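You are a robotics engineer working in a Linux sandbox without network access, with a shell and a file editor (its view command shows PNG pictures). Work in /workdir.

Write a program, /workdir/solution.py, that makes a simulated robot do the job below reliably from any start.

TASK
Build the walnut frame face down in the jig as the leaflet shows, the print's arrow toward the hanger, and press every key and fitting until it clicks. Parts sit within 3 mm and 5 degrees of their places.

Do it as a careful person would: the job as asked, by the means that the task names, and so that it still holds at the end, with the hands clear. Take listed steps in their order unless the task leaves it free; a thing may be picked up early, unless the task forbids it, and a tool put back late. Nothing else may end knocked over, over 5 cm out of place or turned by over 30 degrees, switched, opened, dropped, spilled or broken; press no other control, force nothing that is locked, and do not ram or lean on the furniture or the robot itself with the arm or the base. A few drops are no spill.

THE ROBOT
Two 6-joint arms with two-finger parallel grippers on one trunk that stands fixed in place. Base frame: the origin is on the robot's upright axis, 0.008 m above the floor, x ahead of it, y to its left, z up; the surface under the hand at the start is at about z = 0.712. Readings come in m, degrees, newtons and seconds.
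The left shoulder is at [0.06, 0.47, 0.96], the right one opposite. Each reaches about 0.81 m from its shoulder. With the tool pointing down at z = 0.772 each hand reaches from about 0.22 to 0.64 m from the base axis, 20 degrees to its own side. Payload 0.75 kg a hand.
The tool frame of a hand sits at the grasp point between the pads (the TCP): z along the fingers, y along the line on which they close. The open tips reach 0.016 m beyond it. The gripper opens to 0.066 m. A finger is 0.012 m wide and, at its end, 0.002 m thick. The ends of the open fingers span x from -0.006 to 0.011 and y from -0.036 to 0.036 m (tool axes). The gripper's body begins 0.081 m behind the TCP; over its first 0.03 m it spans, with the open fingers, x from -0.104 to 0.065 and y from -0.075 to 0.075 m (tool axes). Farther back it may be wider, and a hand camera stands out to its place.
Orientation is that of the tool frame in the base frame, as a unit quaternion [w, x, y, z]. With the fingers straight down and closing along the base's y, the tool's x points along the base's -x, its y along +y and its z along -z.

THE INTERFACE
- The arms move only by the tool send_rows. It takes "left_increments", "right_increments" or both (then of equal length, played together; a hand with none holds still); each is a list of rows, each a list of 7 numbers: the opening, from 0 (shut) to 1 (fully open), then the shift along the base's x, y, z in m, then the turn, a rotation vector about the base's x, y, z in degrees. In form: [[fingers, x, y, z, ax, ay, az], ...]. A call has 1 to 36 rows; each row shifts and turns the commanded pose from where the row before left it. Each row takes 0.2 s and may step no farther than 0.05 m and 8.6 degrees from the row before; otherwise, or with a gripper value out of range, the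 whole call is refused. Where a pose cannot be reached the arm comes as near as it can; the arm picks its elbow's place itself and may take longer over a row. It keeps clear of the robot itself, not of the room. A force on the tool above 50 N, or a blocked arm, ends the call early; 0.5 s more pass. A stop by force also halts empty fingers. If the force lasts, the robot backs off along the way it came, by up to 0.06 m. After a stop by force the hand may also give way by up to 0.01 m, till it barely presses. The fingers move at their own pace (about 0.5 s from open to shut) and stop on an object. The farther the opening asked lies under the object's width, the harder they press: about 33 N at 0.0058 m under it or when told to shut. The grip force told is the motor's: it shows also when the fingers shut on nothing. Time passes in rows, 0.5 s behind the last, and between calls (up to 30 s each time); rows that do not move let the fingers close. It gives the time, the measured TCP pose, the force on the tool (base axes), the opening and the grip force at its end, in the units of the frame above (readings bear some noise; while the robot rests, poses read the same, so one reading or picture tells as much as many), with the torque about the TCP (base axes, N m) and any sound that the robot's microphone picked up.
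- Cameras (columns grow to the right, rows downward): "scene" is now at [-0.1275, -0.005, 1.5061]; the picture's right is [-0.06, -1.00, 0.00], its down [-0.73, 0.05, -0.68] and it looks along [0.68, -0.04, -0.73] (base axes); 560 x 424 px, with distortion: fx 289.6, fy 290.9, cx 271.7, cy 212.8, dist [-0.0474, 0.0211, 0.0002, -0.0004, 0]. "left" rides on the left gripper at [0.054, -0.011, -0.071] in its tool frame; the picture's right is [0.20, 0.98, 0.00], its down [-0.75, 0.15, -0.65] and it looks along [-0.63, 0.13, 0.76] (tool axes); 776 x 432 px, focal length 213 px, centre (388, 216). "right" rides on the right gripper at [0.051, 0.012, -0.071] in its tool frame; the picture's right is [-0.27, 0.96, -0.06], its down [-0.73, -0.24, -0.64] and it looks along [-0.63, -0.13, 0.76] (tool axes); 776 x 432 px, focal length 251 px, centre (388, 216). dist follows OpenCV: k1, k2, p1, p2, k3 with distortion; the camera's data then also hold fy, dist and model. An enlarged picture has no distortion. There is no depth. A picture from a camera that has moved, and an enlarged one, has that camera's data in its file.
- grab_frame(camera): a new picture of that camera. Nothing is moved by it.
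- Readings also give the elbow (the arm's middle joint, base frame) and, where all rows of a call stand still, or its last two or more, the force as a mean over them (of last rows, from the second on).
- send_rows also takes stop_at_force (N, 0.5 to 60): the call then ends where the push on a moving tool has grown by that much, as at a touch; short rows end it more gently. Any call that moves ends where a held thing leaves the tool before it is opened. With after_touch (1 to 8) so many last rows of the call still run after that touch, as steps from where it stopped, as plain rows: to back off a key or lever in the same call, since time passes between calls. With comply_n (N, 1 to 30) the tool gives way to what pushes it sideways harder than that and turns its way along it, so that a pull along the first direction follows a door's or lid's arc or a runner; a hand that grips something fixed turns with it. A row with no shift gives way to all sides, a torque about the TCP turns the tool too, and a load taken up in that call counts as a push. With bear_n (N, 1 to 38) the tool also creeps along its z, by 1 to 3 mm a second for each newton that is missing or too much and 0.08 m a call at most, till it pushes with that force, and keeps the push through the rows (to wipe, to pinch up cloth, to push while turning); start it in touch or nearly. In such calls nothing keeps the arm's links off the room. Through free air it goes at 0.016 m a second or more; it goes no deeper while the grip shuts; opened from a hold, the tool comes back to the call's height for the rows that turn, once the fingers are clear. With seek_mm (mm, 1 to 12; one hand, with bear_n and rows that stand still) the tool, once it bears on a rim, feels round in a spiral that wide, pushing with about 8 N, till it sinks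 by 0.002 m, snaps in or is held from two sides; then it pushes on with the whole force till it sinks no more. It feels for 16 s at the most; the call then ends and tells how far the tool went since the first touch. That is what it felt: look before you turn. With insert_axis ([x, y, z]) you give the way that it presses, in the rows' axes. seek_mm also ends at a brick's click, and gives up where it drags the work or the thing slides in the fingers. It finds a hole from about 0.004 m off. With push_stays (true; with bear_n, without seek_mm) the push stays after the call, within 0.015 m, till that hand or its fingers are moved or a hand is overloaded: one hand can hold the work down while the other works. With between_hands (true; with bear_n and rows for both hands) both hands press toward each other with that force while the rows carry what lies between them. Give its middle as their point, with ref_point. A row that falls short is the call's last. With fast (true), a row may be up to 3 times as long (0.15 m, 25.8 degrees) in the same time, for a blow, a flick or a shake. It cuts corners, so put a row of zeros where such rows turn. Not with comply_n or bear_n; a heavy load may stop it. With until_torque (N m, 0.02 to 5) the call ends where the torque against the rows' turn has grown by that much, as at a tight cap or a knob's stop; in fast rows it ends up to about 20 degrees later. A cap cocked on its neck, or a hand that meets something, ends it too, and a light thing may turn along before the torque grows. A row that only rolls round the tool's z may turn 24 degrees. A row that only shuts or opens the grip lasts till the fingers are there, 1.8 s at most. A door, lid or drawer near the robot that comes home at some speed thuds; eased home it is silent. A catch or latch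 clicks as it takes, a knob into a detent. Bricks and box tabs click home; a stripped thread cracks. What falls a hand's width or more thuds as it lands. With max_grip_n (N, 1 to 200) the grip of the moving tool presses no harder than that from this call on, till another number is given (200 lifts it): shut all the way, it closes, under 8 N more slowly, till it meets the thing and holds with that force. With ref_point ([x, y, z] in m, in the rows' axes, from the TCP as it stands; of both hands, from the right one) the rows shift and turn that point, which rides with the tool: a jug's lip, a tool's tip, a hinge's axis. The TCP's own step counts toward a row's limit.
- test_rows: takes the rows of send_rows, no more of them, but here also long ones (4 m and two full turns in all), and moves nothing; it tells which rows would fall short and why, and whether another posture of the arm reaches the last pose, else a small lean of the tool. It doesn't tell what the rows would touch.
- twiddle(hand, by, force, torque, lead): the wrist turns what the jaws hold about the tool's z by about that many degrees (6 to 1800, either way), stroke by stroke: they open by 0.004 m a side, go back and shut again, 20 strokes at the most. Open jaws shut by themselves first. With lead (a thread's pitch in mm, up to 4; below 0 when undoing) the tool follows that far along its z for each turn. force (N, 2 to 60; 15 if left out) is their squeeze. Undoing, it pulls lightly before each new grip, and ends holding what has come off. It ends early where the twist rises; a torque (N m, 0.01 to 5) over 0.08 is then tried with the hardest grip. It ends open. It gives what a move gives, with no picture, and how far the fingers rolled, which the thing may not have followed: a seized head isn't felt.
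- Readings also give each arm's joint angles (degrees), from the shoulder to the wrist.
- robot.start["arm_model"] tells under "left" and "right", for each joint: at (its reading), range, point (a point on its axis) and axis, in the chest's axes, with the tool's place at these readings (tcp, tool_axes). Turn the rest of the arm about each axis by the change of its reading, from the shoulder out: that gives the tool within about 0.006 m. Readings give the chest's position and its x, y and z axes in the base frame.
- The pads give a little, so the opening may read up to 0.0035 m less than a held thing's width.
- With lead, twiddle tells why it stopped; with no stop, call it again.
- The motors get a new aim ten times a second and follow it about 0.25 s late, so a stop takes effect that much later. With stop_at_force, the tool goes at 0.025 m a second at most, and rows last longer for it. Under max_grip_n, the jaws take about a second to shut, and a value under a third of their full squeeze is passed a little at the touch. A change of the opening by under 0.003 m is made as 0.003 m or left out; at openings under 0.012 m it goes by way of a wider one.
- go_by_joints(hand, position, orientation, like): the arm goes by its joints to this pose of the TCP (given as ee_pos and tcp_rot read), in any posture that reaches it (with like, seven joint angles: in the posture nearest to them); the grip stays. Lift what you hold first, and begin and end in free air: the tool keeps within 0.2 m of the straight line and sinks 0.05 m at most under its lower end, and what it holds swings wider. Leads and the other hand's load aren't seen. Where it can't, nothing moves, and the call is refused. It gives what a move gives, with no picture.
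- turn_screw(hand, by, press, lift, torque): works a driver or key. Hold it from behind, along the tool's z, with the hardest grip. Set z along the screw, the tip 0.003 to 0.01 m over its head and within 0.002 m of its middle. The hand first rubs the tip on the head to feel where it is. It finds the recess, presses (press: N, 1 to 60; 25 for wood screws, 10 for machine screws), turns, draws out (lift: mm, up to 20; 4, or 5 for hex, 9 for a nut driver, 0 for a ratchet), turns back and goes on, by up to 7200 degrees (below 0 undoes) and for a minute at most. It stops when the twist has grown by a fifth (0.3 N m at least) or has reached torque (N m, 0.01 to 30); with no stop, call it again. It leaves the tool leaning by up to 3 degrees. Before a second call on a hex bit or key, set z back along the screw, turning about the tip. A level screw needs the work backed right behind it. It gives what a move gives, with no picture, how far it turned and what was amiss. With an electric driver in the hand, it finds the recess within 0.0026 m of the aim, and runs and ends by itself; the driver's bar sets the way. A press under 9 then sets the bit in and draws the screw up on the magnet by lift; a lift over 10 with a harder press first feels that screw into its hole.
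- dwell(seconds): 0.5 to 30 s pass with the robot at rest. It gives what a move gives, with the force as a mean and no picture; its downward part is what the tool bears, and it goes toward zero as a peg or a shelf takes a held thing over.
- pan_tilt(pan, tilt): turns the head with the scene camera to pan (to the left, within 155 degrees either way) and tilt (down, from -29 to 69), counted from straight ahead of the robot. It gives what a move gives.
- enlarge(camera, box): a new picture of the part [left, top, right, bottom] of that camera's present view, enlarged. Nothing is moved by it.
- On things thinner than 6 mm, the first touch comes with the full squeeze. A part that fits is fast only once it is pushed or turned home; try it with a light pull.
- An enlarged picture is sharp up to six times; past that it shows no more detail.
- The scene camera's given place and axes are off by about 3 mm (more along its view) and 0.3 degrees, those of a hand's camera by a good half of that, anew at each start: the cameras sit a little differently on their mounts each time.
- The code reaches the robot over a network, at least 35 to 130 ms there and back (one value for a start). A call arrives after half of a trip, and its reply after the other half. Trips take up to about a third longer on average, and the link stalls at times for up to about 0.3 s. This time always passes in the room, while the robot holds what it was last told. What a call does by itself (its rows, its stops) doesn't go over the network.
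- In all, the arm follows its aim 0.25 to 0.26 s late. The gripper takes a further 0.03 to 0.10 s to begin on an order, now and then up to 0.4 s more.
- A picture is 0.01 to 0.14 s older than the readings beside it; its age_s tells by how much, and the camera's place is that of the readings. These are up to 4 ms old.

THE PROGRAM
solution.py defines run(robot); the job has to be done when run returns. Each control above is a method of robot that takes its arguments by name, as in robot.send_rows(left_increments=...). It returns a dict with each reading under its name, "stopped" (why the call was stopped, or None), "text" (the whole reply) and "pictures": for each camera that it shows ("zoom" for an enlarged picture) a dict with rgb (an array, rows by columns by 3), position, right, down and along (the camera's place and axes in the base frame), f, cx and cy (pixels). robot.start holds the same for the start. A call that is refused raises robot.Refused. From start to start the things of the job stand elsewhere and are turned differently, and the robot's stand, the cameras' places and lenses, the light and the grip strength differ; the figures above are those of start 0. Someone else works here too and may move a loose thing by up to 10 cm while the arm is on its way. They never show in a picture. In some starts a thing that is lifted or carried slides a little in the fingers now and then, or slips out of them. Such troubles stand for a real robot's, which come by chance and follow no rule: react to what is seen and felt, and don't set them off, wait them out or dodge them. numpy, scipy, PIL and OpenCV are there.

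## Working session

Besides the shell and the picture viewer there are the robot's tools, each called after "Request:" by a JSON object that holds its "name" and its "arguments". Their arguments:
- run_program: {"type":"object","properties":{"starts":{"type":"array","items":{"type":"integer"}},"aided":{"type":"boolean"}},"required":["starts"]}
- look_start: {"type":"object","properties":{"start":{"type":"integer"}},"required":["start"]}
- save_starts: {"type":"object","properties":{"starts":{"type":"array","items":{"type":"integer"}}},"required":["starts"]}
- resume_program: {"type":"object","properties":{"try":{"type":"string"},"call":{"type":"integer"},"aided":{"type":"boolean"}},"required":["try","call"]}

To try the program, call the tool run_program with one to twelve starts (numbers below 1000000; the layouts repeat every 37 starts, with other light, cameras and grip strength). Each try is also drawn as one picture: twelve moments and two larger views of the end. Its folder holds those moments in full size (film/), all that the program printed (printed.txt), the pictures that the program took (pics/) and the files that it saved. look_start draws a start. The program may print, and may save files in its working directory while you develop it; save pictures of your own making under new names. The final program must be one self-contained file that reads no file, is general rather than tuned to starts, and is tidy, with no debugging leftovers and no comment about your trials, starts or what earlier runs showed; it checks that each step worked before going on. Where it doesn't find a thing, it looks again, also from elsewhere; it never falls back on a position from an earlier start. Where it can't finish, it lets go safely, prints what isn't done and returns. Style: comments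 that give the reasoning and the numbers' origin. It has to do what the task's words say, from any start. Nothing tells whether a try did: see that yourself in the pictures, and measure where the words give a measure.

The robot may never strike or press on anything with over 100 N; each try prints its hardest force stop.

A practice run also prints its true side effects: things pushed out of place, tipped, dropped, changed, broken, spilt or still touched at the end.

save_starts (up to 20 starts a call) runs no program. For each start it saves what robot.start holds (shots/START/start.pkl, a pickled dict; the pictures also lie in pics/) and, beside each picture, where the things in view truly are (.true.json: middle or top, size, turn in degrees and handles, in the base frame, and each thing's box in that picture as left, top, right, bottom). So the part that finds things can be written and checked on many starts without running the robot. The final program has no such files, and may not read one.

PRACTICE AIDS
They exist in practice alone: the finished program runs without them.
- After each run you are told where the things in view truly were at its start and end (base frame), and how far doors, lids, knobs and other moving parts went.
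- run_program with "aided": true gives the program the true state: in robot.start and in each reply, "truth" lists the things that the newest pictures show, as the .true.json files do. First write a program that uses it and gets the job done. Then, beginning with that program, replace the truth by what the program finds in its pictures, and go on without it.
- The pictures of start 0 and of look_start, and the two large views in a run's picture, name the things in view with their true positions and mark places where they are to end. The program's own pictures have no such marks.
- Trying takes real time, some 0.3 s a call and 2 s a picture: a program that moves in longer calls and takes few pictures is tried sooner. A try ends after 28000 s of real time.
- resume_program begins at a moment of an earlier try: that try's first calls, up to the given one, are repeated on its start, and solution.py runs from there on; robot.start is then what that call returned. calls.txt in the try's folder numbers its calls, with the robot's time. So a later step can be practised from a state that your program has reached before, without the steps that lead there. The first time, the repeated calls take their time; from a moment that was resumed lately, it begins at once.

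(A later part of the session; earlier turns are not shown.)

```bash
cd /workdir && sed -n 1620,2010p solution.py
```

```text
        view.T = self.eye
        for kind in LOOSE:
            bodies, known = bench.bodies, [b for b in bench.of(kind) if b not in self.mounted]
            bench.bodies = [b for b in bodies if b not in known]
            seen = bench.seek(view, kind, len(known)) if known else []
            bench.bodies = bodies
            while seen:
                old, new = min(itertools.product(known, seen), key=lambda pair: norm(pair[0].middle - pair[1].middle))
                if 0.01 < norm(old.middle - new.middle) < 0.12:
                    old.T = new.T
                known.remove(old)
                seen.remove(new)

    # ----- finding and taking a part

    def hold_up(self, arm, view, things, doubt=spread(1.2, 1.2, 0.3, 0.3), reaches=(8, 4, 3)):
        """Fit things, given with their doubts, and with them the tool's true pose, which the arm takes over."""
        views = view if isinstance(view, list) else [view]
        bodies = self.bench.bodies + arm.riders()
        groups = [(list(key) if isinstance(key, tuple) else [key], leeway) for key, leeway in things.items()]
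        found = fit(views, bodies, sum((group for group, _ in groups), [self.bench.jig]), [(views, doubt)] + groups, reaches)
        arm.trim = views[0].T @ inv(arm.chain.tool(arm.joints))
        return found

    def spot(self, arm, part):
        """Look at a part from close by; returns whether it lies about where it was thought to."""
        large = part.kind in ("long", "short")
        view = arm.look() if large else arm.look(part.middle, part.shape.radius + 0.012)
        before = part.T
        match = self.bench.settle(view, part, 8 * MM, arm.riders(), (0, 20, -20) if part.kind == "key" else (0,), spread(4, 0, 0, 8))
        if match < ENOUGH - 0.04:
            part.T = before
            return False
        self.hold_up(arm, view, {part: spread(3, 0, 0, 3)})
        if part.kind == "hanger" and part.T[2, 2] > 0.9 and roughness(view, part, 1) > roughness(view, part, -1):
            part.T = part.T @ turn(EZ * math.pi)
        # A round part has nearly the same outline either way up.
        facing = part.T[:3, 2] @ unit(view.camera[:3, 3] - part.middle)
        if part.kind in ROUND and abs(facing) > 0.4 and bore_shows(view, part, part.shape.high[2] * (facing > 0)) == (facing > 0):
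            part.T = part.T @ flipped(part.shape)
        return True

    def find_again(self, part, arm):
        """Find a part that is not where it was: in the seat it was over, by this hand's camera, or else by the others."""
        seat = self.link.seat
        if seat and seat.kind == part.kind and seat.part not in self.mounted:
            part.T = seat.T @ shift(seat.depth * EZ)
            arm = self.hover(part)[0]
            if self.seen_at(seat, arm, part):
                return
        self.bench.bodies.remove(part)
        view = arm.look_sharply()
        self.hold_up(arm, view, {})
        found = self.bench.seek(view, part.kind, 1, arm.riders(), fallen=True) or self.search(part.kind, fallen=True)
        if not found:
            raise Trouble(f"a {part.kind} is no longer where it was")
        part.T, part.hand = found[0].T, None
        self.bench.bodies[self.bench.bodies.index(found[0])] = part

    def search(self, kind, fallen=False):
        """Find one more part of this kind: from the head, or else from the hands, first where the head can't see."""
        bench, view = self.bench, self.overview()
        view.T = self.eye
        found = bench.seek(view, kind, 1, (), fallen)
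        x, y = np.meshgrid(np.arange(-0.23, 0.27, 0.012), np.arange(-0.46, 0.5, 0.012))
        grid = apply(bench.jig.T, np.c_[x.ravel(), y.ravel(), np.full(x.size, -0.01)])
        bare = np.min([b.distance(grid) for b in bench.bodies], 0) > 0.012
        bare &= np.min([norm(grid[:, :2] - arm.shoulder[:2]) for arm in self.arms], 0) < 0.73
        bare &= (x.ravel() < 0.12) | (np.abs(apply(inv(bench.of("leaflet")[0].T), grid)[:, 1]) > 0.22)

        def shows(view, riders=(), limit=9):
            uv = view.project(grid)
            some = np.flatnonzero(view.inside(uv, 20) & (norm(grid - view.camera[:3, 3]) < limit))
            seen = np.zeros(len(grid), np.uint8)
            seen[some] = view.cast([*bench.bodies, bench.deck, *riders], uv[some])[0] == 9
            return bare & (cv2.erode((seen | ~bare).reshape(x.shape), np.ones((2, 2))).ravel() > 0)

        wanted, vantages = np.where(shows(view), 0.03, 1.0), []
        for arm, azimuth, lean, roll in itertools.product(() if found else self.arms, range(0, 61, 12), (10, 35), (-135, -90, 90, 135)):
            heading = -arm.sign * azimuth
            over = (arm.shoulder + rot(EZ * heading * DEG) @ EX * (0.3 + lean / 90)) * (1, 1, 0) + EZ * (bench.table + 0.19)
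            T = arm.within_reach(pose(tool_axes(heading, lean, roll), over))
            if arm.room(arm.reach(T)) > 0.025:
                vantages.append((shows(View(arm.lens, T, arm.mount, arm.side), arm.riders(), 0.42), arm, T))
        for _ in range(0 if found else 6):
            seen, arm, T = max(vantages, key=lambda vantage: vantage[0] @ wanted)
            wanted[seen] *= 0.01
            self.other(arm).park()
            arm.travel(T, WIDEST)
            view = arm.look_sharply()
            fit([view], bench.bodies + arm.riders(), bench.of("jig", "rack"), [([view], spread(3, 3, 0.5, 0.5))], (15, 6, 3))
            found = bench.seek(view, kind, 1, arm.riders(), fallen)
            if found:
                break
        return found

    def take(self, part, how):
        """Close the fingers on the part; returns False if it turns out to lie otherwise than planned."""
        part.T = how.place
        arm, relative = how.arm, inv(part.T) @ how.T
        self.other(arm).park()
        over = apply(part.T, part.shape.corners)[:, 2].max() - apply(how.T, TIP)[2]
        arm.travel(shift(EZ * (over + 0.022)) @ how.T, how.span + 0.012 + 2.5 * how.play)
        if not self.spot(arm, part):
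            self.astray = part, arm
            raise Trouble(f"a {part.kind} is no longer where it was")
        if part.kind in ROUND and part.T[2, 2] * how.place[2, 2] > 0.8:
            part.T[:3, :3] = how.place[:3, :3]
        if norm(difference(part.T, how.place)[3:]) > 15 * DEG:
            return False
        arm.opening = how.span + 2 * how.play
        goal = part.T @ relative
        arm.straight(shift(EZ * (over + 8 * MM)) @ goal)
        miss = arm.lower_to(goal, tries=3)
        if norm(miss[:2]) > 3.5 * MM or miss[2] < -3 * MM:
            raise Trouble(f"the fingers did not get around the {part.kind}")
        width = arm.grip(0)
        fits = -4 * MM < width - how.grasp.width < 2 * MM
        if fits or (part.kind == "key" and 4 * MM < width < 0.018):     # a key that has caught by its corners is moved on
            # The fingers have centred and squared the part between them.
            inside, pinch = inv(arm.pose) @ part.T, apply(how.grasp.T, TIP)
            up, across = unit(inside[:3, 2] * (1, 0, 1)), how.grasp.T[:3, 1]
            R = np.c_[cross(EY, up), EY, up] @ np.c_[cross(across, EZ), across, EZ].T
            self.bench.bodies.remove(part)
            part.T, part.hand, arm.held = pose(R, apply(inside, pinch) * (1, 0, 1) - R @ pinch), arm.side, part
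            self.source = arm.pose @ part.T
        if not fits:
            raise Trouble(f"the fingers closed to {width / MM:.0f} mm on the {part.kind}")
        return True

    def other(self, arm):
        return self.right if arm is self.left else self.left

    def let_go(self, arm, play=4 * MM):
        part = arm.held
        part.T, part.hand, arm.held = arm.pose @ part.T, None, None
        self.bench.bodies.append(part)
        arm.grip(arm.width + 3 * MM + 2 * play)

    def carry(self, arm, place, height):
        """Bring the load to this height above place."""
        arm.travel(shift(height * EZ) @ place @ inv(arm.held.T))

    def check_hold(self, arm, view, place):
        """Find how the load sits, where it may have slid or turned between the pads by more than a fit can follow.
        Returns whether it is seen there, and can still be brought to place."""
        part, bodies, tries = arm.held, self.bench.bodies + arm.riders(), []
        planned, pixels = part.T, view.f / norm(TIP - arm.mount[:3, 3])

        def fitted(T):
            part.T = T
            share, count = [fit([view], bodies, [part], [([part], IN_HAND)], (max(8, pixels * 2 * MM), 4, 3))[part] for _ in range(2)][1]
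            return share * count / (count + 3), part.T

        best = fitted(planned)
        for x, z, tilt in itertools.product((-8, -4, 0, 4, 8), range(-12, 10, 3), range(-30, 31, 10)) if best[0] < 0.75 else ():
            part.T = shift(TIP + np.array([x, 0, z]) * MM) @ turn(EY * tilt * DEG) @ shift(-TIP) @ planned
            tries.append((slide(view, [Edges(view, part, bodies, 6)], pixels * MM, max(1, round(pixels * 0.7 * MM)))[1], part.T))
        for _, T in sorted(tries, key=lambda t: -t[0])[:8]:
            match, T = fitted(T)
            best = max(best, (match - 0.08, T), key=lambda b: b[0])
        match, part.T = best
        off = difference(part.T @ inv(planned) @ shift(TIP), shift(TIP))
        if match < 0.4 or norm(off[3:]) > 12 * DEG:
            return False
        return bool((norm(off[:3]) < 2.5 * MM and norm(off[3:]) < 5 * DEG) or as_held(arm, [(0, place)]))

    def set_down(self, arm, place):
        part = arm.held
        self.carry(arm, place, 0.015)
        self.check_hold(arm, arm.look(), place)
        arm.straight(place @ inv(part.T), -2 * EZ, 0.008)
        if arm.miss(place @ inv(part.T), TIP)[2] < -9 * MM:
            raise Trouble(f"something lies where the {part.kind} was to be set down")
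        self.let_go(arm)
        part.T = shift((part.T - place)[:3, 3] * (1, 1, 0)) @ place

    def plan_leg(self, part, places):
        """The next leg of the part's way. Sheets that leave the hand no room are first slid along their slots."""
        bench, standing = self.bench, [s for s in self.bench.of(*SHEETS) if s not in self.mounted]
        best, slid, poses = next_leg(self.arms, part, places), None, [s.T for s in standing]
        if part.kind == "key" and standing and (best[0] == math.inf or best[1].cramp > 1):
            # At 50 mm aside, a sheet's middle is still 25 mm inside the rack.
            for (goals, extra), aside in itertools.product(((places, 3), (free_spots(bench, part), 40)), bench.mm(-50, 50, 0)):
                for sheet in standing:
                    sheet.T = bench.sheet_in_slot(sheet.kind, aside).T
                leg = next_leg(self.arms, part, goals) if best[0] > extra else best
                if leg[0] + extra < best[0]:
                    best, slid = (leg[0] + extra, *leg[1:3], leg[3] and goals is places), aside
            for sheet, T in zip(standing, poses):
                sheet.T = T
        if best[0] == math.inf:
            self.shunned.append(part)
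            raise Trouble(f"no hand can bring the {part.kind} to its place")
        for sheet in standing if slid is not None else ():
            self.slide_sheet(sheet, slid)
        return best[1:]

    def fetch(self, part, places):
        """Take the part in a grasp in which it can be put at one of its places; returns the arm and that pose."""
        for _ in range(7):
            taking, leaving, arrives = self.plan_leg(part, places)
            if self.take(part, taking):
                if arrives:
                    return taking.arm, leaving.place
                self.set_down(taking.arm, leaving.place)
        raise Trouble(f"the {part.kind} could not be taken the right way")

    # ----- step 2: the mouldings

    def lay_moulding(self, side):
        """The stops leave it about 1 mm all round, less than the arm can aim for, so it is rubbed into place."""
        bench, seat, part = self.bench, self.bench.sides()[side], self.choose("short" if side % 2 else "long")
        edge = shift(bench.mm(0, DIM["width"], 0))
        # Where the arms are too short for the far one, it is set down rolled back, or short of its place.
        places = [(angle / 4 + short / 5, seat @ edge @ shift(short * MM * EY) @ turn(-EX * angle * DEG) @ inv(edge))
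                  for angle in (0, 8, 16) for short in (0, 10, 20)]
        arm, place = self.fetch(part, places if side == 0 else places[:1])
        # A long one comes down inside its place, clear of the stops; a short one outside, clear of the long ones.
        along, aside = seat[:3, 0], seat[:3, 1] * (4 * MM if part.kind == "long" else -2.5 * MM)
        self.carry(arm, shift(aside) @ place, bench.mm(DIM["stop_z" if part.kind == "long" else "height"]) + 0.012)
        view = arm.look()
        if not self.check_hold(arm, view, place):
            raise Trouble("a moulding has shifted in the fingers")
        self.hold_up(arm, view, {part: IN_HAND, **{m: spread(0.7, 0, 0, 0.3) for m in self.frame.values()}})
        arm.lower_to(shift(aside + EZ * (bench.mm(DIM["stop_z"]) + 4 * MM)) @ place @ inv(part.T), tries=0)
        if part.kind == "short":
            arm.straight(shift(EZ * bench.mm(DIM["stop_z"] - 2)) @ place @ inv(part.T), -EZ)
        for swing in (0, 3, 4.5, 6):
            goal, point = place @ inv(part.T), apply(part.T, bench.mm(0, 15, 0))
            if swing:
                miss = arm.miss(goal, point)[:3] + (0.5 * aside if part.kind == "long" else seat[:3, 1] * swing * 0.3 * MM)
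                arm.rub([miss + along * k * swing * MM for k in (0.5, 1, 0, -1, 0)], 3, point)
            if arm.miss(goal, point)[2] > -bench.mm(DIM["stop_z"] - 2.5) or (part.kind == "long" and not swing):
                arm.straight(shift(0.5 * aside * (part.kind == "long")) @ goal, -2 * EZ, 0.008)
            self.hold_up(arm, arm.look(), {part: IN_HAND, **{m: spread(0.7, 0, 0, 0.3) for m in self.frame.values()}})
            ends = apply(inv(place) @ arm.pose @ part.T, [part.shape.high * (1, 0, 0), part.shape.high * (-1, 0, 0)])
            if ends[:, 2].max() < 6 * MM:
                break
        else:
            raise Trouble("a moulding did not go down between the stops")
        goal = place @ inv(part.T)
        arm.straight(shift(-0.4 * aside * (part.kind == "long")) @ goal, -EZ)
        self.let_go(arm)
        part.T = seat @ shift(EY * (apply(inv(seat) @ part.T, edge[:3, 3]) - edge[:3, 3])[1])
        for pushes_left in (3, 2, 1, 0):
            arm.rise(0.05)
            view = arm.look()
            bench.settle(view, part, 0.02, arm.riders(), (0, 3, -3, 6, -6), spread(4, 0, 0, 2))
            part.T = part.T @ shift(-EX * (inv(seat) @ part.T)[0, 3])       # so wide a search can slip lengthwise
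            self.hold_up(arm, view, {part: spread(2.5, 0, 0, 1.2), **{m: spread(0.7, 0, 0, 0.3) for m in self.frame.values()}})
            inward = apply(inv(seat) @ part.T, [part.shape.high * (k, 0, 0) for k in (1, -1)])[:, 1]
            if part.kind == "short" or inward.max() < 1.5 * MM or not pushes_left:
                break
            # Pushed at its middle, it goes out until both its ends are at the stops.
            arm = self.shove(part, *(apply(seat @ edge, (0, y, 2 * MM)) for y in (inward.mean(), -3 * MM)))
            part.T = seat
        off = difference(part.T, seat)
        if norm(off[:2]) > 3.5 * MM or abs(off[5]) > 2 * DEG:
            raise Trouble(f"a moulding lies {norm(off[:2]) / MM:.0f} mm and {abs(off[5]) / DEG:.0f} degrees off its place")
        self.frame[side] = part
        self.mounted.append(part)

    # ----- steps 3, 8 and 9: keys and fittings

    def close_look(self, arm, part, seat):
        """Measure a part against its seat; returns the part's pose in the seat's frame, and the match."""
        things = {body: spread(0.7, 0.2 * (body.kind == "backing"), 0, 0.3) for body in seat.bodies}
        views = [arm.look(), arm.look(apply(seat.T, EZ * (seat.depth + 5 * MM)), part.shape.radius + 0.015)]
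        free, yaw = IN_HAND if part.hand else spread(1, 3, 3, 2), yaw_of(inv(seat.T) @ part.T)
        tries = [(self.hold_up(arm, views, {part: free, **things})[part][0], part.T)]
        if not part.hand and tries[0][0] < 0.8:     # one that was let go may have stuck at any height
            for height in np.arange(0, seat.depth + MM, 2 * MM):
                part.T = seat.T @ flat(0, 0, height, yaw)
                tries.append((fit(views, self.bench.bodies + arm.riders(), [part], [([part], free)], (6, 4, 3))[part][0], part.T))
        match, part.T = max(tries, key=lambda t: t[0])
        return inv(seat.T) @ (arm.pose @ part.T if part.hand else part.T), match

    def seen_at(self, seat, arm, part):
        """Whether a part that was let go shows at its seat. It counts as mounted only if it has also gone in."""
        there, match = self.close_look(arm, part, seat)
        seen = match > (0.76 if part.kind == "key" else 0.45) and norm(there[:2, 3]) < 3 * MM     # a socket has a key's outline
        seat.part, self.mounted = part, [p for p in self.mounted if p is not part]
        if seen and there[2, 3] < seat.depth - 1.5 * MM:
            self.mounted.append(part)
        return seen

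    def confirm(self, seat, arm, part):
        if not self.seen_at(seat, arm, part):
            self.astray = part, arm
        if part not in self.mounted:
            raise Trouble(f"the {part.kind} is not in its seat")

    def insert(self, seat):
        """Start a key in its socket, or a fitting on its studs, and let it drop."""
        if seat.part in self.mounted:
            return
        part, started = self.choose(seat.kind), shift(EZ * (seat.depth - 3 * MM))
        # Where the hand lacks room or reach, the seat's clearance lets the part start at a slant.
        slants = [(0, 0)] + list(itertools.product((6, 11), range(0, 360, 90)))
        arm, place = self.fetch(part, [(angle, seat.T @ started @ turn(rot(EZ * way * DEG) @ EX * angle * DEG)) for angle, way in slants])
        started = inv(seat.T) @ place
        self.carry(arm, place, 0.015)
        if not self.check_hold(arm, arm.look(apply(arm.pose, TIP), part.shape.radius + 0.02), place):
            raise Trouble(f"the {part.kind} has shifted in the fingers")
        self.link.seat = seat
        self.close_look(arm, part, seat)
        arm.lower_to(shift(6 * MM * EZ) @ seat.T @ started @ inv(part.T), part.T[:3, 3], MM)
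        self.close_look(arm, part, seat)
        arm.straight(seat.T @ started @ inv(part.T), -0.5 * EZ, 0.003)
        depths, swings = [seat.depth - self.close_look(arm, part, seat)[0][2, 3]], [1.5, 2.5, 3.5, 4.5, 5.5, 3]
        # It is rubbed round in widening rings, and in a narrow one where it has begun to sink. Its depth is measured
        # only to about 2 mm, so a part that seems barely in must have been seen to sink, or stay so through all rings.
        while swings and (len(depths) == 1 or depths[-1] < np.clip(min(depths) + 3 * MM, 2 * MM, 3.5 * MM)):
            miss = arm.miss(seat.T @ started @ inv(part.T), part.T[:3, 3])[:3] * (1, 1, 0)
            sinking = depths[-1] > max(depths[:-1], default=math.inf) + MM
            middle, radius, force = (miss / 3, 1.5, 3.5) if sinking else (miss, swings.pop(0), 2)
            ring = [middle + rot(EZ * k * 30 * DEG) @ unit(miss) * radius * MM for k in range(13)]
            arm.rub(ring + [middle], force, part.T[:3, 3])
            depths.append(seat.depth - self.close_look(arm, part, seat)[0][2, 3])
        if depths[-1] < 2 * MM:
            raise Trouble(f"the {part.kind} did not go into its seat")
        self.let_go(arm)
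        arm.rise(0.02)
        part.T = seat.T @ flat(0, 0, 2 * MM, yaw_of(started))
        self.confirm(seat, arm, part)

    def press_stance(self, spot, part, stroke=0 * EX):
        """The arm and the tool's pose that put a corner of the shut fingertips on a spot, leaning no more than needed,
        and from which the arm can go on by the stroke."""
        options = []
        for arm, lean, aside, roll in itertools.product(self.arms, (12, 22, 30, 37, 43, 48, 52), (0, 15, -15, 30, -30), (0, 20, -20)):
            out = spot - arm.shoulder
            R = tool_axes(math.atan2(out[1], out[0]) / DEG + aside, lean, roll)
            T = pose(R, spot - R @ CORNER)
            q = arm.reach(T)
            if q is not None and arm.reach(shift(stroke) @ T) is not None:
                # A hard push puts the shoulder's command 6 degrees beyond where it stands.
                cost = (lean + abs(aside) + abs(roll)) / 20 + max(0, (q[1] - arm.chain.high[1]) / DEG + 9)
                options.append((cost + self.bench.snagged(T) / 4, arm, T, q))
        for _, arm, T, q in sorted(options, key=lambda option: option[0]):
            if self.bench.room([hand_at(shift(3 * MM * EZ) @ T, 0)], [part]) > MM and arm.forearm_room(arm.chain.links(q)[1]) > 5 * MM:
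                return arm, T
        raise Trouble(f"no fingertip can get at the {part.kind}")

    def shove(self, part, start, end):
        """Push a part with the shut fingertips, so that the point of its side at start comes to end; returns the arm."""
        way = unit(end - start)
        arm, T = self.press_stance(start - 0.016 * way, part, end - start + 0.016 * way)
        # The tips are 10 mm wide, and it is their foremost end that touches.
        lead = max(0, T[:3, 0] @ way * -0.01) + 1.5 * MM
        self.other(arm).park()
        arm.travel(shift(0.03 * EZ) @ T, 0)
        self.hold_up(arm, arm.look(), {})
        arm.lower_to(T, CORNER, 3 * MM)
        arm.through([shift(end - start + (0.016 - lead - back) * way) @ T for back in (0, 8 * MM)])
        return arm

    def hover(self, part):
        """Bring a hand over the part, with a view between its fingers; returns the arm and its pose for pressing."""
        arm, T = self.press_stance(apply(part.T, part.shape.high * EZ), part)
        self.other(arm).park()
        arm.travel(shift(0.018 * EZ) @ T, 0.03)
        return arm, T

    def press(self, seat):
        """Press a part home, harder and harder, until it clicks."""
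        self.insert(seat)
        self.link.seat, part = seat, seat.part
        arm, T = self.hover(part)
        self.confirm(seat, arm, part)
        arm.grip(0)
        T[:3, 3] = apply(part.T, part.shape.high * EZ) - T[:3, :3] @ CORNER
        arm.lower_to(shift(4 * MM * EZ) @ T, CORNER)
        force = 3
        arm.straight(T, -force * EZ)
        # A fit takes up to 32 N, and the reading has the joints' friction in it too. The robot stops at 50 N,
        # so the steps get smaller toward 40.
        while arm.reading("force")[2] < 40 and force < (10 if seat in self.link.clicked else 42):
            force += np.clip((44 - arm.reading("force")[2]) / 3, 2, 7)
            arm.straight(shift(-2 * MM * EZ) @ arm.pose, -force * EZ)
        arm.rise(0.02)
        arm.grip(0.03)
        there = self.close_look(arm, part, seat)[0]
        if seat not in self.link.clicked:
            raise Trouble(f"the {part.kind} did not click")
        part.T = seat.T @ flat(0, 0, 0, yaw_of(there))

    # ----- steps 4 to 7: the sheets

    def rebate(self, sheet):
```

```bash
cd /workdir && sed -n 2010,2400p solution.py
```

```text
    def rebate(self, sheet):
        """Where a sheet lies when it is in: midway between the mouldings, on the sheets before it."""
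        bench, sides = self.bench, self.bench.sides()
        moved = sum((m.T - sides[k])[:3, 3] @ sides[k][:3, 1] * sides[k][:3, 1] for k, m in self.frame.items()) / 2
        yaw = np.mean([yaw_of(inv(sides[k]) @ m.T) for k, m in self.frame.items()])
        below = sum(make_shape(kind, bench.scale).high[2] for kind in SHEETS[:SHEETS.index(sheet.kind)])
        return shift(moved) @ bench.jig.T @ flat(0, 0, bench.mm(DIM["ledge"]) + below, yaw)

    def rim(self, sheet):
        """How far the mouldings' tops stand above the sheet's bed."""
        return self.frame[0].T[2, 3] + self.bench.mm(DIM["height"]) - self.rebate(sheet)[2, 3]

    def head_view(self, things):
        """The jig and these things from the head, enlarged, with the camera's pose set right by the jig and the frame."""
        bench = self.bench
        outline = View(self.lens).project(np.concatenate([apply(b.T, b.shape.corners) for b in (*things, bench.jig)]))
        view = View(self.link.picture("scene", np.r_[outline.min(0) - 4, outline.max(0) + 4]), self.eye)
        bodies = bench.bodies + things + [hand_at(arm.pose, arm.width) for arm in self.arms]
        fit([view], bodies, [bench.jig, *self.frame.values()], [([view], spread(3, 3, 0.2, 0.2))], (8, 3))
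        return view, bodies

    def watch(self, arm):
        """Measure by the head's camera how the sheet sits in the hand, whose own camera sees it only edge on."""
        sheet = arm.held
        there = sheet.at(arm.pose @ sheet.T)
        view, bodies = self.head_view([there])
        # It can slide along the pads and turn about the pinch.
        pinch = Body("pinch", None, arm.pose @ shift(TIP))
        free = np.kron(np.eye(2), pinch.T[:3, :3]) @ np.diag([3 * MM, 0.3 * MM, 3 * MM, 0.7 * DEG, 3 * DEG, 0.5 * DEG])
        before = sheet.T
        match = fit([view], bodies, [there], [([pinch, there], free)], (14, 6, 3))[there]
        sheet.T = inv(arm.pose) @ there.T
        return match[0]

    def grip_sheet(self, sheet, how):
        """Take hold of a sheet in the rack."""
        arm, bench = how.arm, self.bench
        self.other(arm).park()
        arm.travel(shift(0.03 * EZ) @ how.T, 0.032)
        before = bench.rack.T
        self.hold_up(arm, arm.look(), {(bench.rack, *(s for s in bench.of(*SHEETS) if s not in self.mounted)): spread(2, 0.5, 0, 0.5)})
        # The slot lets the top edge move 6 mm either way before the sheet jams; a leaning pinch draws it toward the robot.
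        arm.lower_to(bench.rack.T @ shift(2 * MM * EX) @ inv(before) @ how.T)
        self.pinch(arm, sheet, bench.rack.T @ inv(before) @ how.place)
        bench.bodies.remove(sheet)

    def slide_sheet(self, sheet, aside):
        """Slide a sheet along its slot to so far aside of the rack's middle, and lean it back again."""
        bench, now = self.bench, (inv(self.bench.rack.T) @ sheet.T)[1, 3]
        tops = sheet_grasps(bench, 1)
        plan = best_pair(*(stances([self.right], tops, sheet, bench.hanging(sheet.kind, y)) for y in (now, aside)))
        if not plan[1:]:
            raise Trouble(f"the {sheet.kind} is in the way and can't be slid aside")
        arm = plan[1].arm
        self.grip_sheet(sheet, plan[1])
        arm.through([shift(bench.rack.T[:3, 0] * 3 * MM) @ plan[2].T @ inv(plan[1].T) @ arm.pose])
        self.let_go(arm, 0.012)
        sheet.T = bench.sheet_in_slot(sheet.kind, (inv(bench.rack.T) @ sheet.T)[1, 3]).T
        arm.rise(0.03)

    def pinch(self, arm, sheet, place):
        """Shut the fingers on a sheet, which is at place and comes to lie flat between them."""
        width = arm.grip(0)
        if not 0.4 * MM < width < 9 * MM:       # a sheet is 3 mm thick, but a leaning pinch stays wider while the slot holds it
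            arm.grip(0.03)
            raise Trouble(f"the fingers closed to {width / MM:.1f} mm on the {sheet.kind}")
        inside = inv(arm.pose @ shift(TIP)) @ place
        inside = turn(cross(inside[:3, 2], EY * np.sign(inside[1, 2]))) @ inside
        inside[1, 3] = -inside[1, 2] * self.bench.mm(DIM["sheet_z"]) / 2
        sheet.T, sheet.hand, arm.held = shift(TIP) @ inside, arm.side, sheet

    def plan_sheet(self, sheet, place):
        """The stances on a sheet's way. It is laid by the edge that will be the near one, but comes from the rack by
        its top edge. So the print and the backing, whose top goes to the far side, are passed to the other hand."""
        bench, tops = self.bench, sheet_grasps(self.bench, 1)
        takes = stances(self.arms, tops, sheet, bench.hanging(sheet.kind, (inv(bench.rack.T) @ sheet.T)[1, 3]))
        takes = {key: [s for s in options if s.arm.reach(shift(1.5 * LIFT[-1]) @ s.T) is not None] for key, options in takes.items()}

        def laying(arms, grasps, place):
            """The wrist needs room to roll on as the sheet is let down, which it has with the camera on the arm's side."""
            return {key: [s for s in options if s.T[1, 0] * s.arm.sign > 0] for key, options in stances(arms, grasps, sheet, [(0, place)]).items()}

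        if sheet.kind in ("pane", "mount"):
            plan = best_pair(takes, laying(self.arms, tops, place @ turn(EZ * math.pi)))
            if plan[1:]:
                return plan[1:]
        bottoms, plans = sheet_grasps(bench, -1), []
        leaves = laying([self.left], bottoms, place)
        for x, roll in itertools.product((0.36, 0.42), range(0, 360, 45)):
            meeting = [(0, flat(x, 0, bench.table + 0.19, -90 * DEG) @ turn(EX * roll * DEG))]
            if abs(meeting[0][1][:3, 2] @ self.eye[:3, 2]) > 0.5:
                first = best_pair({k: s for k, s in takes.items() if k[0] is self.right}, stances([self.right], tops, sheet, meeting))
                plans.append((first, best_pair(stances([self.left], bottoms, sheet, meeting), leaves)))
        first, second = min(plans, key=lambda plan: plan[0][0] + plan[1][0])
        if not (first[1:] and second[1:]):
            raise Trouble(f"no way was found to bring the {sheet.kind} to the frame")
        return first[1:] + second[1:]

    def fetch_sheet(self, sheet, place):
        """Get the sheet into the hand that will lay it, from wherever an earlier try has left it; returns the stance to lay it."""
        if not sheet.hand:
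            self.sheet_way = self.plan_sheet(sheet, place)
            arm = self.sheet_way[0].arm
            self.grip_sheet(sheet, self.sheet_way[0])
            arm.through([shift(step) @ arm.pose for step in LIFT])
        if sheet.hand != self.sheet_way[-1].arm.side:
            giving, taking = self.sheet_way[1:3]
            self.left.park()
            self.right.travel(giving.T)
            self.left.travel(taking.T @ shift(-0.05 * EZ), 0.04)
            self.watch(self.right)
            there = self.right.pose @ sheet.T
            self.left.straight(there @ taking.grasp.T)
            self.left.lower_to(there @ taking.grasp.T)
            self.pinch(self.left, sheet, there)
            self.right.held = None
            self.right.grip(0.04)
            self.right.straight(self.right.pose @ shift(-0.06 * EZ))
        self.other(self.sheet_way[-1].arm).park()
        return self.sheet_way[-1]

    def lay_sheet(self, sheet):
        """Set the sheet's far edge into the rebate and let the near one down. A finger can't be drawn out from
        under it without dragging it along, so it is first rested on the near stud, and then pushed in."""
        if sheet in self.mounted:       # an earlier try has left it on the frame, and bedding it does the rest
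            return
        bench, half = self.bench, self.bench.mm(DIM["sheet_x"])
        slope = shift(half * EX) @ turn(EY * 30 * DEG) @ shift(-half * EX)
        how = self.fetch_sheet(sheet, self.rebate(sheet) @ slope)
        arm, sloping, frame = how.arm, inv(self.rebate(sheet)) @ how.place, {tuple(self.frame.values()): spread(0.7, 0, 0, 0.3)}

        def goal(x, y, z):
            return self.rebate(sheet) @ shift(np.array([x, y, z]) * MM) @ sloping @ inv(sheet.T)

        rim = self.rim(sheet) / MM
        short = -bench.mm(15) / MM      # brings its near edge 4 mm past the stud
        arm.travel(goal(short, 0, rim + 16))
        self.hold_up(arm, arm.look(), frame)
        self.watch(arm)
        edge = apply(sheet.T @ inv(sloping), half * EX)
        arm.lower_to(goal(short, 0, rim + 5), edge, MM)
        arm.through([goal(short, y, z) for y, z in ((0, -1), (2.5, -1.5), (-2.5, -2), (0, -1.5))])
        self.let_go(arm, WIDEST)
        how.T, sheet.T = arm.pose, self.rebate(sheet) @ flat(0, 0, 0, yaw_of(sloping))
        self.mounted.append(sheet)
        # The lower fingertip comes down on the moulding and turns steep, so that the sheet's edge slides off it.
        # Should the edge still cling, it is left behind where the tip dips down outside the moulding.
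        lower, outside = TIP - np.sign(arm.pose[2, 1]) * EY * arm.width / 2, -bench.mm(DIM["top"]) / MM - 3
        arm.through([self.by_the_lip(sheet, -5, 9, lower, 12), self.by_the_lip(sheet, -6, 0, lower)])
        # The upper fingertip has to stay above the sheet, which lies up to 11 mm high.
        dip = np.clip(15 - abs(self.by_the_lip(sheet, outside - 20, -5, lower)[2, 1]) * arm.width / MM, -10, 0)
        way = (outside, 0), (outside - 2, dip), (outside - 20, dip), (outside - 22, 12)
        arm.through([self.by_the_lip(sheet, x, z, lower) for x, z in way])
        self.push_in(sheet)

    def by_the_lip(self, sheet, x, z, point=TIP, steeper=30):
        """The laying hand's pose with a point of its fingertips so many mm from the near moulding's inner top edge.
        It is steeper than it held the sheet, by as nearly so many degrees as its reach and the deck allow."""
        arm, lip = self.sheet_way[-1].arm, self.rebate(sheet) @ shift((-self.bench.mm(DIM["sheet_x"]) - MM, 0, self.rim(sheet)))
        held = inv(lip) @ self.sheet_way[-1].T @ shift(TIP)
        for angle in sorted(range(0, 61, 3), key=lambda angle: abs(angle - steeper)):
            T = lip @ pose(rot(EY * angle * DEG) @ held[:3, :3], (x * MM, held[1, 3], z * MM)) @ shift(-point)
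            q = arm.reach(T)
            if q is not None and arm.deck_room(q) > 3 * MM and arm.reach(shift(0.015 * EX) @ T) is not None:
                return T
        raise Trouble(f"the {arm.side} hand can't get at the {sheet.kind}'s near edge")

    def push_in(self, sheet, start=5):
        """Push the sheet off the near moulding with the shut fingers, which start so many mm above its top. From
        below that, they rise at the moulding and lift the mount's border over a stud that has got into its window."""
        arm, outside = self.sheet_way[-1].arm, -self.bench.mm(DIM["top"]) / MM - 3
        above = self.by_the_lip(sheet, outside - 22, 25)
        if norm(arm.miss(above, TIP)[:3]) > 0.05 or arm.width < 0.03:
            self.other(arm).park()
            arm.travel(above, 0)
        arm.grip(0)
        arm.straight(above)
        # A rising hand lags by up to 7 mm.
        for way in ([(outside - 22, start), (outside - 3, start), (outside - 3, 8)], [(outside - 5, 13)]):
            arm.through([self.by_the_lip(sheet, x, z) for x, z in way])
            if arm.miss(self.by_the_lip(sheet, outside - 3, 1), TIP)[2] < 0:
                break
        else:
            raise Trouble("the fingertips did not rise over the near moulding")
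        arm.through([self.by_the_lip(sheet, x, z) for x, z in ((outside + 3, 7), (-16, 0), (-8, -0.5), (3, -0.5))])
        arm.through([self.by_the_lip(sheet, -4, 3), self.by_the_lip(sheet, -12, 20)])

    def feel(self, sheet, x, y):
        """Set a fingertip on the sheet, so many mm from its middle; returns the arm and how much too high it lies."""
        spot = apply(self.rebate(sheet), self.bench.mm(x, y, 0) + sheet.shape.solids[0].high * EZ)
        arm, T = self.press_stance(spot, sheet)
        self.other(arm).park()
        arm.travel(shift(0.025 * EZ) @ T, 0)
        for height in (5 * MM, -MM):        # in two steps, so as not to lean on a sheet that lies high
            if arm.miss(T, CORNER)[2] > -7.5 * MM or height > 0:
                arm.straight(shift(height * EZ) @ T, -2 * EZ, 0.006)
        self.hold_up(arm, arm.look(), {tuple(self.frame.values()): spread(0.5, 0, 0, 0.2)})
        return arm, -arm.miss(T, CORNER)[2]

    def seen_in_place(self, sheet):
        """Whether the head's camera sees the sheet's edges where they belong."""
        for arm in self.arms:
            arm.park()
        (view, bodies), seat = self.head_view([]), sheet.T
        share = fit([view], bodies, [sheet], [([sheet], spread(2, 0, 0, 1))], (8, 4, 3))[sheet][0]
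        off, sheet.T = difference(sheet.T, seat), seat
        return share > 0.6 and norm(off[:2]) < 3 * MM

    def bed_sheet(self, sheet):
        """A sheet that has caught on the rim stands nearly as high as that at one of two opposite corners. It is then
        pushed once more, or rubbed round with a fingertip, until it drops in. A touch is good to about 1 mm, but
        may go through the window of a mount that lies askew, so the mount is looked at first."""
        rim = self.rim(sheet)
        for swing in (3, 5, 8, 0):
            near = far = 0.02
            if sheet.kind != "mount" or self.seen_in_place(sheet):
                near, far = (self.feel(sheet, x, y)[1] for x, y in ((-48, -40), (46, 62)))
            if max(near, far) < MM + 0.35 * rim:
                return
            if swing and max(near, far) > rim + 2 * MM:
                self.push_in(sheet, -5 if sheet.kind == "mount" else 5)
            if swing:
                arm, _ = self.feel(sheet, -50 if sheet.kind == "mount" else -10, 20 * (sheet.kind == "mount"))
                downhill = (EX + EY) * np.clip((near - far) / (4 * MM), -0.5, 0.5)
                arm.rub([(downhill + rot(EZ * k * 30 * DEG) @ EX * (k < 13)) * swing * MM for k in range(14)], 3, CORNER)
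        raise Trouble(f"the {sheet.kind} does not lie flat in the frame")

    # ----- the whole job

    def choose(self, kind):
        """The loose part of this kind that lies farthest left: places are filled from left to right."""
        loose = [b for b in self.bench.of(kind) if b not in self.mounted]
        loose = [b for b in loose if b not in self.shunned] or self.search(kind) or loose or self.search(kind, fallen=True)
        if not loose:
            raise Trouble(f"a {kind} was not found")
        if self.chosen not in loose:        # a second try goes on with the same part
            self.chosen = max(loose, key=lambda part: part.middle[1])
        return self.chosen

    def steps(self):
        """The leaflet's steps, each as its name, a method and what that works on."""
        bench = self.bench

        def from_left(seats):
            return sorted(seats, key=lambda seat: -seat.T[1, 3])

        for side, name in ((0, "far"), (2, "near"), (3, "right"), (1, "left")):
            yield f"laying the {name} moulding", self.lay_moulding, side
        # A key that is pressed fixes its corner as it stands, so all four go in first.
        sockets = from_left(key_seat(bench, self.frame[k], self.frame[(k + 1) % 4]) for k in range(4))
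        yield from (("setting the keys in", self.insert, seat) for seat in sockets)
        yield from (("pressing the keys", self.press, seat) for seat in sockets[::-1])
        for sheet in bench.of(*SHEETS):
            yield f"laying the {sheet.kind}", self.lay_sheet, sheet
            yield f"bedding the {sheet.kind}", self.bed_sheet, sheet
        for seat in from_left(button_seat(bench, m) for m in self.frame.values()) + backing_seats(bench, *bench.of("backing")):
            yield f"setting the {seat.kind}s on", self.insert, seat
            yield f"pressing the {seat.kind}s", self.press, seat

    def attempt(self, method, *things):
        """Try a step up to eight times, and put things in order between the tries."""
        for number in range(8):
            try:
                if number:
                    self.recover()
                return method(*things)
            except MISHAPS as trouble:
                last = trouble
                self.bench.snags += [T for arm in self.arms for T in (arm.pose, arm.aim)]
        raise last

    def recover(self):
        """Free the hands, find what was lost, and look whether anything else has moved."""
        for arm in self.arms:
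            self.free_hand(arm)
        if self.astray:
            (part, arm), self.astray = self.astray, None
            self.find_again(part, arm)
        if self.eye is not None:
            self.review()

    def free_hand(self, arm):
        part = arm.held
        lost = part and arm.grip(0) < 0.6 * MM
        if part and part.kind in SHEETS:
            slot = self.bench.sheet_in_slot(part.kind, (inv(self.bench.rack.T) @ arm.pose @ part.T)[1, 3]).T
            away = norm((arm.pose @ part.T - slot)[:3, 3])
            if lost or away < 0.012:        # else the next try goes on with it
                self.let_go(arm, 0.012)
                part.T = slot
        elif lost:
            self.let_go(arm, WIDEST)
            self.astray = part, arm
        elif part:
            arm.rise(0.03)
            spots = [(cost + drop, shift(drop * MM * EZ) @ T) for cost, T in free_spots(self.bench, part) for drop in (0, 3, 6)]
            how = as_held(arm, spots)
            self.other(arm).park()
            self.set_down(arm, how.place if how else self.source)
        if arm.room(arm.joints) < 0.02:
            arm.rise(0.03)

    def withdraw(self):
        """Put down what is still held, and take the hands clear. A sheet goes back to its slot or onto the frame."""
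        for arm in self.arms:
            with contextlib.suppress(*MISHAPS):
                self.free_hand(arm)
            with contextlib.suppress(*MISHAPS):
                if arm.held and arm.held.kind in SHEETS:
                    rest = self.sheet_way[-1 if self.sheet_way[-1].arm is arm else 0].T
                    arm.travel(shift(0.03 * EZ) @ rest)
                    arm.straight(rest, -EZ, 0.006)
        for arm in self.arms * 2:       # one may be in the other's way
            with contextlib.suppress(*MISHAPS):
                for _ in range(15 * bool(arm.held)):        # straight down, by the room that is left, until it touches
                    room = self.bench.room([arm.held.at(arm.pose @ arm.held.T)])
                    arm.straight(shift(-max(0, room) * EZ) @ arm.pose, -EZ, 0.006)
                    if room < 3 * MM:
                        self.let_go(arm, 0.012)
                        break
                arm.park()


def roughness(view, hanger, side):
    """How much the colour varies along one edge of the hanger's bar: its teeth make it rough."""
    scale = hanger.shape.high[2] / DIM["boss_z"]
    x, y = np.meshgrid(np.arange(-8, 8, 0.25), side * (DIM["bar_w"] - np.array([0.8, 1.3, 1.8])))
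    looks = opponent(view.sample(view.project(apply(hanger.T, np.dstack([x, y, np.full_like(x, DIM["bar_hi"])]) * scale))))
    return norm(looks[:, 8:] - looks[:, :-8]).mean()        # half a tooth apart


def bore_shows(view, part, height):
    """Whether a round part's face at this height has the bore: a step in colour at the stud's radius, and none farther out."""
    scale, ratios = part.shape.high[2] / DIM[part.kind + "_z"], []
    for x, y in itertools.product(np.arange(-1, 1.1, 0.5), repeat=2):
        rings = np.array([lathe([(DIM["stud_r"] + out, 0)], x, y) for out in (-0.3, 0.8, 1.9)]) * scale + height * EZ
        steps = np.median(norm(np.diff(cv2.blur(opponent(view.sample(view.project(apply(part.T, rings)))), (3, 1)), axis=0)), 1)
        ratios.append(steps[0] / (steps[1] + 0.005))
    return max(ratios) > (2.4 if part.kind == "button" else 6)      # black hides the bore's shadow


class Seat:
    """Where a part belongs, given on each of the bodies that hold it, and how far it slides to get there."""

    def __init__(self, kind, depth, places):
        self.kind, self.depth, self.places, self.bodies = kind, depth, places, list(places)
        self.part = None

    @property
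    def T(self):
        poses = [body.T @ place for body, place in self.places.items()]
        return nudged(poses[0], difference(poses[-1], poses[0]) / 2)


def key_seat(bench, first, second):
    """The socket in the mitre between two mouldings that follow each other."""
    c = DIM["notch_at"] / 2 ** 0.5
    places = {m: flat(*bench.mm(end * (DIM[m.kind] / 2 - c), c, DIM["height"] - DIM["key_z"]), end * 45 * DEG)
              for m, end in ((first, 1), (second, -1))}
    return Seat("key", bench.mm(DIM["key_z"]), places)


def button_seat(bench, moulding):
    return Seat("button", bench.mm(DIM["stud_z"]), {moulding: shift(bench.mm(0, DIM["stud_at"], DIM["height"]))})


def backing_seats(bench, backing):
    """The two buffers, and the hanger with its teeth toward the middle of the frame."""
    places = [("buffer", DIM["buffer_x"], side * DIM["buffer_y"]) for side in (1, -1)] + [("hanger", DIM["hanger_x"], 0)]
    return [Seat(kind, bench.mm(6), {backing: flat(*bench.mm(x, y, DIM["sheet_z"]), -90 * DEG)}) for kind, x, y in places]


# The way out of a slot, leaning back a little, since a rising hand lags toward the robot.
LIFT = np.array([(2.5, 0, 4), (3, 0, 12), (4, 0, 26)]) * MM
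# How a part may have moved between the fingers: along the tool's x and z, and about its y.
IN_HAND = np.diag([1.5 * MM, 0.3 * MM, 1.5 * MM, 1 * DEG, 2 * DEG, 0.7 * DEG])


def run(robot):
    worker, step = Worker(robot), "finding the kit"
    try:
        worker.attempt(worker.prepare)
        for step, method, thing in worker.steps():
            worker.attempt(method, thing)
        print("The frame is built, and every key and fitting has clicked.")
    except MISHAPS as trouble:
        print(f"Not done: {step}, and all that follows it on the leaflet ({trouble}).")
    finally:
        worker.withdraw()
```

```bash
cd /workdir && python3 -m pyflakes solution.py 2>&1 | head; cat > exp/unused.py <<'EOF'
import ast,sys,re,collections
t=open(sys.argv[1]).read(); tree=ast.parse(t)
for f in ast.walk(tree):
    if isinstance(f,ast.FunctionDef):
        st={n.id for n in ast.walk(f) if isinstance(n,ast.Name) and isinstance(n.ctx,ast.Store)}|{a.arg for a in f.args.args}
        ld={n.id for n in ast.walk(f) if isinstance(n,ast.Name) and isinstance(n.ctx,ast.Load)}
        u=st-ld-{'_','self'}
        if u: print('unused',f.name,f.lineno,u)
names=collections.Counter(re.findall(r'\w+',t))
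for n in ast.walk(tree):
    if isinstance(n,(ast.FunctionDef,ast.ClassDef)) and names[n.name]<2 and not n.name.startswith('__'): print('def',n.name)
    if isinstance(n,ast.Attribute) and isinstance(n.ctx,ast.Store):
        if not any(isinstance(m,ast.Attribute) and m.attr==n.attr and isinstance(m.ctx,ast.Load) for m in ast.walk(tree)): print('attr',n.attr,n.lineno)
for n in tree.body:
    if isinstance(n,ast.Assign):
        for x in ast.walk(n.targets[0]):
            if isinstance(x,ast.Name) and names[x.id]<2: print('const',x.id)
for k in re.findall(r'(\w+)=[-\d]',t[t.index('DIM = dict'):t.index('def box')]):
    if '"%s"'%k not in t: print('dim',k)
print([ (i+1,len(l)) for i,l in enumerate(t.split('\n')) if len(l)>130])
print(sum(len(l)>120 for l in t.split('\n')))
EOF
python3 exp/unused.py solution.py; grep -n "before" src/80_job.py | head -20; head -5 src/10_geometry.py; cat b.sh
```

```text
python3.13: No module named pyflakes
unused watch 2031 {'before'}
attr border 437
attr coarse 543
[(290, 138), (861, 135), (954, 131), (1122, 135), (1152, 145), (1155, 135), (1158, 135), (1173, 136), (1258, 135), (1300, 142), (1364, 133), (1416, 133), (1442, 134), (1525, 141), (1555, 133), (1609, 136), (1649, 133), (1698, 136), (1771, 137), (1920, 138), (1951, 134), (1961, 135), (2050, 135), (2086, 133), (2090, 147), (2101, 134), (2109, 131)]
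93
75:        before = part.T
78:            part.T = before
451:        """Where a sheet lies when it is in: midway between the mouldings, on the sheets before it."""
479:        before = sheet.T
482:        note("  watch", match, tw(difference(sheet.T, before))); snap(view, bodies, [there, self.bench.jig])
490:        before = bench.rack.T
492:        # The slot lets the top edge move 6 mm either way before the sheet jams; a leaning pinch draws it toward the robot.
493:        arm.lower_to(bench.rack.T @ shift(2 * MM * EX) @ inv(before) @ how.T)
494:        self.pinch(arm, sheet, bench.rack.T @ inv(before) @ how.place)
import contextlib
import copy
import functools
import itertools
import math
#!/bin/bash
cd /workdir; cat src/*.py exp/hook.py exp/$1.py > solution.py; python3 -c "import ast;ast.parse(open('solution.py').read())"; python3 -m pyflakes solution.py 2>/dev/null | grep undefined
```

```bash
cd /workdir && grep -n "\.border" src/*.py exp/hook.py | head; awk 'length>130 {print FILENAME":"FNR": "$0}' src/*.py | grep -v "note(\|snap(" ; cat rep | head -40
```

```text
src/30_vision.py:115:        self.border = border[keep]
src/20_shapes.py:127:         "buffer": lambda: ([(lathe([(D["buffer_r"], 0), (D["buffer_r"], D["buffer_m"]), (D["buffer_t"], D["buffer_z"])]), "white")], 1.5),
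src/50_arm.py:172:             if self.is_clear([up[-1], down[-1]], 0.02) and all(self.is_clear(p, min(0.006, self.room(p[0]) - MM)) for p in (up, down)):
src/50_arm.py:265:         """Come down on T through free air; returns what is still missed. More than 15 N is no friction, but a thing in the way."""
src/60_bench.py:108:         return sum(5 * math.exp(-norm(difference(T, P)[3:]) / (25 * DEG)) for P in self.snags if math.dist(T[:3, 3], P[:3, 3]) < 0.035)
src/60_bench.py:138:             moves = [slide(view, [Edges(view, body, bodies if crowded or others else [body])], reach * pixels, max(1, round(pixels * 0.7 * MM)))]
src/60_bench.py:141:             tries += [(score, shift(view.on_plane(view.project(middle) + move, middle[2]) - middle) @ body.T) for move, score in moves]
src/60_bench.py:144:             share, count = fit([view], bodies, [body], [([body], free)], (max(5, pixels * 3 * MM), max(3, pixels * 1.2 * MM), 3))[body]
src/60_bench.py:159:         alike = like(opponent(view.sample(uv[None]))[0], material, self.table_look(view, others)) & (known != MATERIALS.index(material))
src/60_bench.py:244:             tries.append((fit([view], self.bodies, [leaflet], [([leaflet], spread(15, 0, 0, 2))], (24, 10, 4))[leaflet][0], leaflet.T))
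src/60_bench.py:287:         return [self.jig.T @ turn(EZ * k * 90 * DEG) @ flat(self.mm(DIM["long" if k % 2 else "short"] / 2), 0, 0, 90 * DEG) for k in range(4)]
src/70_calibration.py:64:         T = arm.within_reach(pose(tool_axes(math.atan2(out[1], out[0]) / DEG, lean, roll, sway), middle - short * out + height * EZ))
src/75_grasps.py:10: MOULDING = ((0,), 10, (0, 25, -25, 45, -45, 60, -60), [(h, *span) for h in (0, 180) for span in ((30, 15, 6.5, 0), (24, 12, 17, 2))])
src/75_grasps.py:36:     return [Grasp(tool_axes(heading, lean), bench.mm(along, y, z), bench.mm(width), cost + ((lean + 4) / 25) ** 2 + (along / 35) ** 2, (heading, lean, along, z))
src/75_grasps.py:119:     turns = [turn(EZ * yaw * DEG) @ resting(part.shape, face) for face in faces for yaw in (yaws if face == UPRIGHT else range(45, 360, 90))]
src/75_grasps.py:149:     takes = stances(arms, grasps, part, [(0, part.T)] + [(0, part.T @ flipped(part.shape))] * (tipped and part.kind == "key"), skews)
src/80_job.py:35:         fit([view], self.bench.bodies, self.bench.of("jig", "rack", "long", "short"), [([view], spread(15, 15, 0.3, 0.3))], (25, 10, 3))
src/80_job.py:76:         match = self.bench.settle(view, part, 8 * MM, arm.riders(), (0, 20, -20) if part.kind == "key" else (0,), spread(4, 0, 0, 8))
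src/80_job.py:126:         for arm, azimuth, lean, roll in itertools.product(() if found else self.arms, range(0, 61, 12), (10, 35), (-135, -90, 90, 135)):
src/80_job.py:201:             share, count = [fit([view], bodies, [part], [([part], IN_HAND)], (max(8, pixels * 2 * MM), 4, 3))[part] for _ in range(2)][1]
src/80_job.py:357:         arm, place = self.fetch(part, [(angle, seat.T @ started @ turn(rot(EZ * way * DEG) @ EX * angle * DEG)) for angle, way in slants])
src/80_job.py:389:         for arm, lean, aside, roll in itertools.product(self.arms, (12, 22, 30, 37, 43, 48, 52), (0, 15, -15, 30, -30), (0, 20, -20)):
src/80_job.py:399:             if self.bench.room([hand_at(shift(3 * MM * EZ) @ T, 0)], [part]) > MM and arm.forearm_room(arm.chain.links(q)[1]) > 5 * MM:
src/80_job.py:491:         self.hold_up(arm, arm.look(), {(bench.rack, *(s for s in bench.of(*SHEETS) if s not in self.mounted)): spread(2, 0.5, 0, 0.5)})
src/80_job.py:528:         takes = {key: [s for s in options if s.arm.reach(shift(1.5 * LIFT[-1]) @ s.T) is not None] for key, options in takes.items()}
src/80_job.py:532:             return {key: [s for s in options if s.T[1, 0] * s.arm.sign > 0] for key, options in stances(arms, grasps, sheet, [(0, place)]).items()}
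src/80_job.py:543:                 first = best_pair({k: s for k, s in takes.items() if k[0] is self.right}, stances([self.right], tops, sheet, meeting))
src/80_job.py:551:         """Get the sheet into the hand that will lay it, from wherever an earlier try has left it; returns the stance to lay it."""
#!/usr/bin/env python3
"""stdin: '@@@ file' / old / '===' / new ...  'A...B' in old (own line '...') spans from A to B. old '$' appends."""
import sys,re,glob
for block in re.split(r'^@@@ ',sys.stdin.read(),flags=re.M)[1:]:
    name,rest=block.split('\n',1); f=name if '/' in name else glob.glob('/workdir/src/%s*'%name)[0]
    old,new=re.split(r'^===\n',rest,maxsplit=1,flags=re.M); s=open(f).read()
    if old=='$\n': open(f,'w').write(s.rstrip('\n')+'\n'+new); continue
    if new: old,new=old[:-1],new[:-1]
    parts=old.split('\n...\n')
    if s.count(parts[0])!=1: print('FAILED',s.count(parts[0]),name,repr(parts[0][:70])); open('/tmp/failed_%s.txt'%abs(hash(old)),'w').write(block); continue
    i=s.index(parts[0]); j=i+len(parts[0])
    if len(parts)>1:
        if parts[1].strip()=='$': j=len(s); new+='\n'
        elif parts[1] not in s[j:]: print('FAILED end',name,repr(parts[1][:70])); open('/tmp/failed_%s.txt'%abs(hash(old)),'w').write(block); continue
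        else: j=s.index(parts[1],j)+len(parts[1])
    open(f,'w').write(s[:i]+new+s[j:])
```

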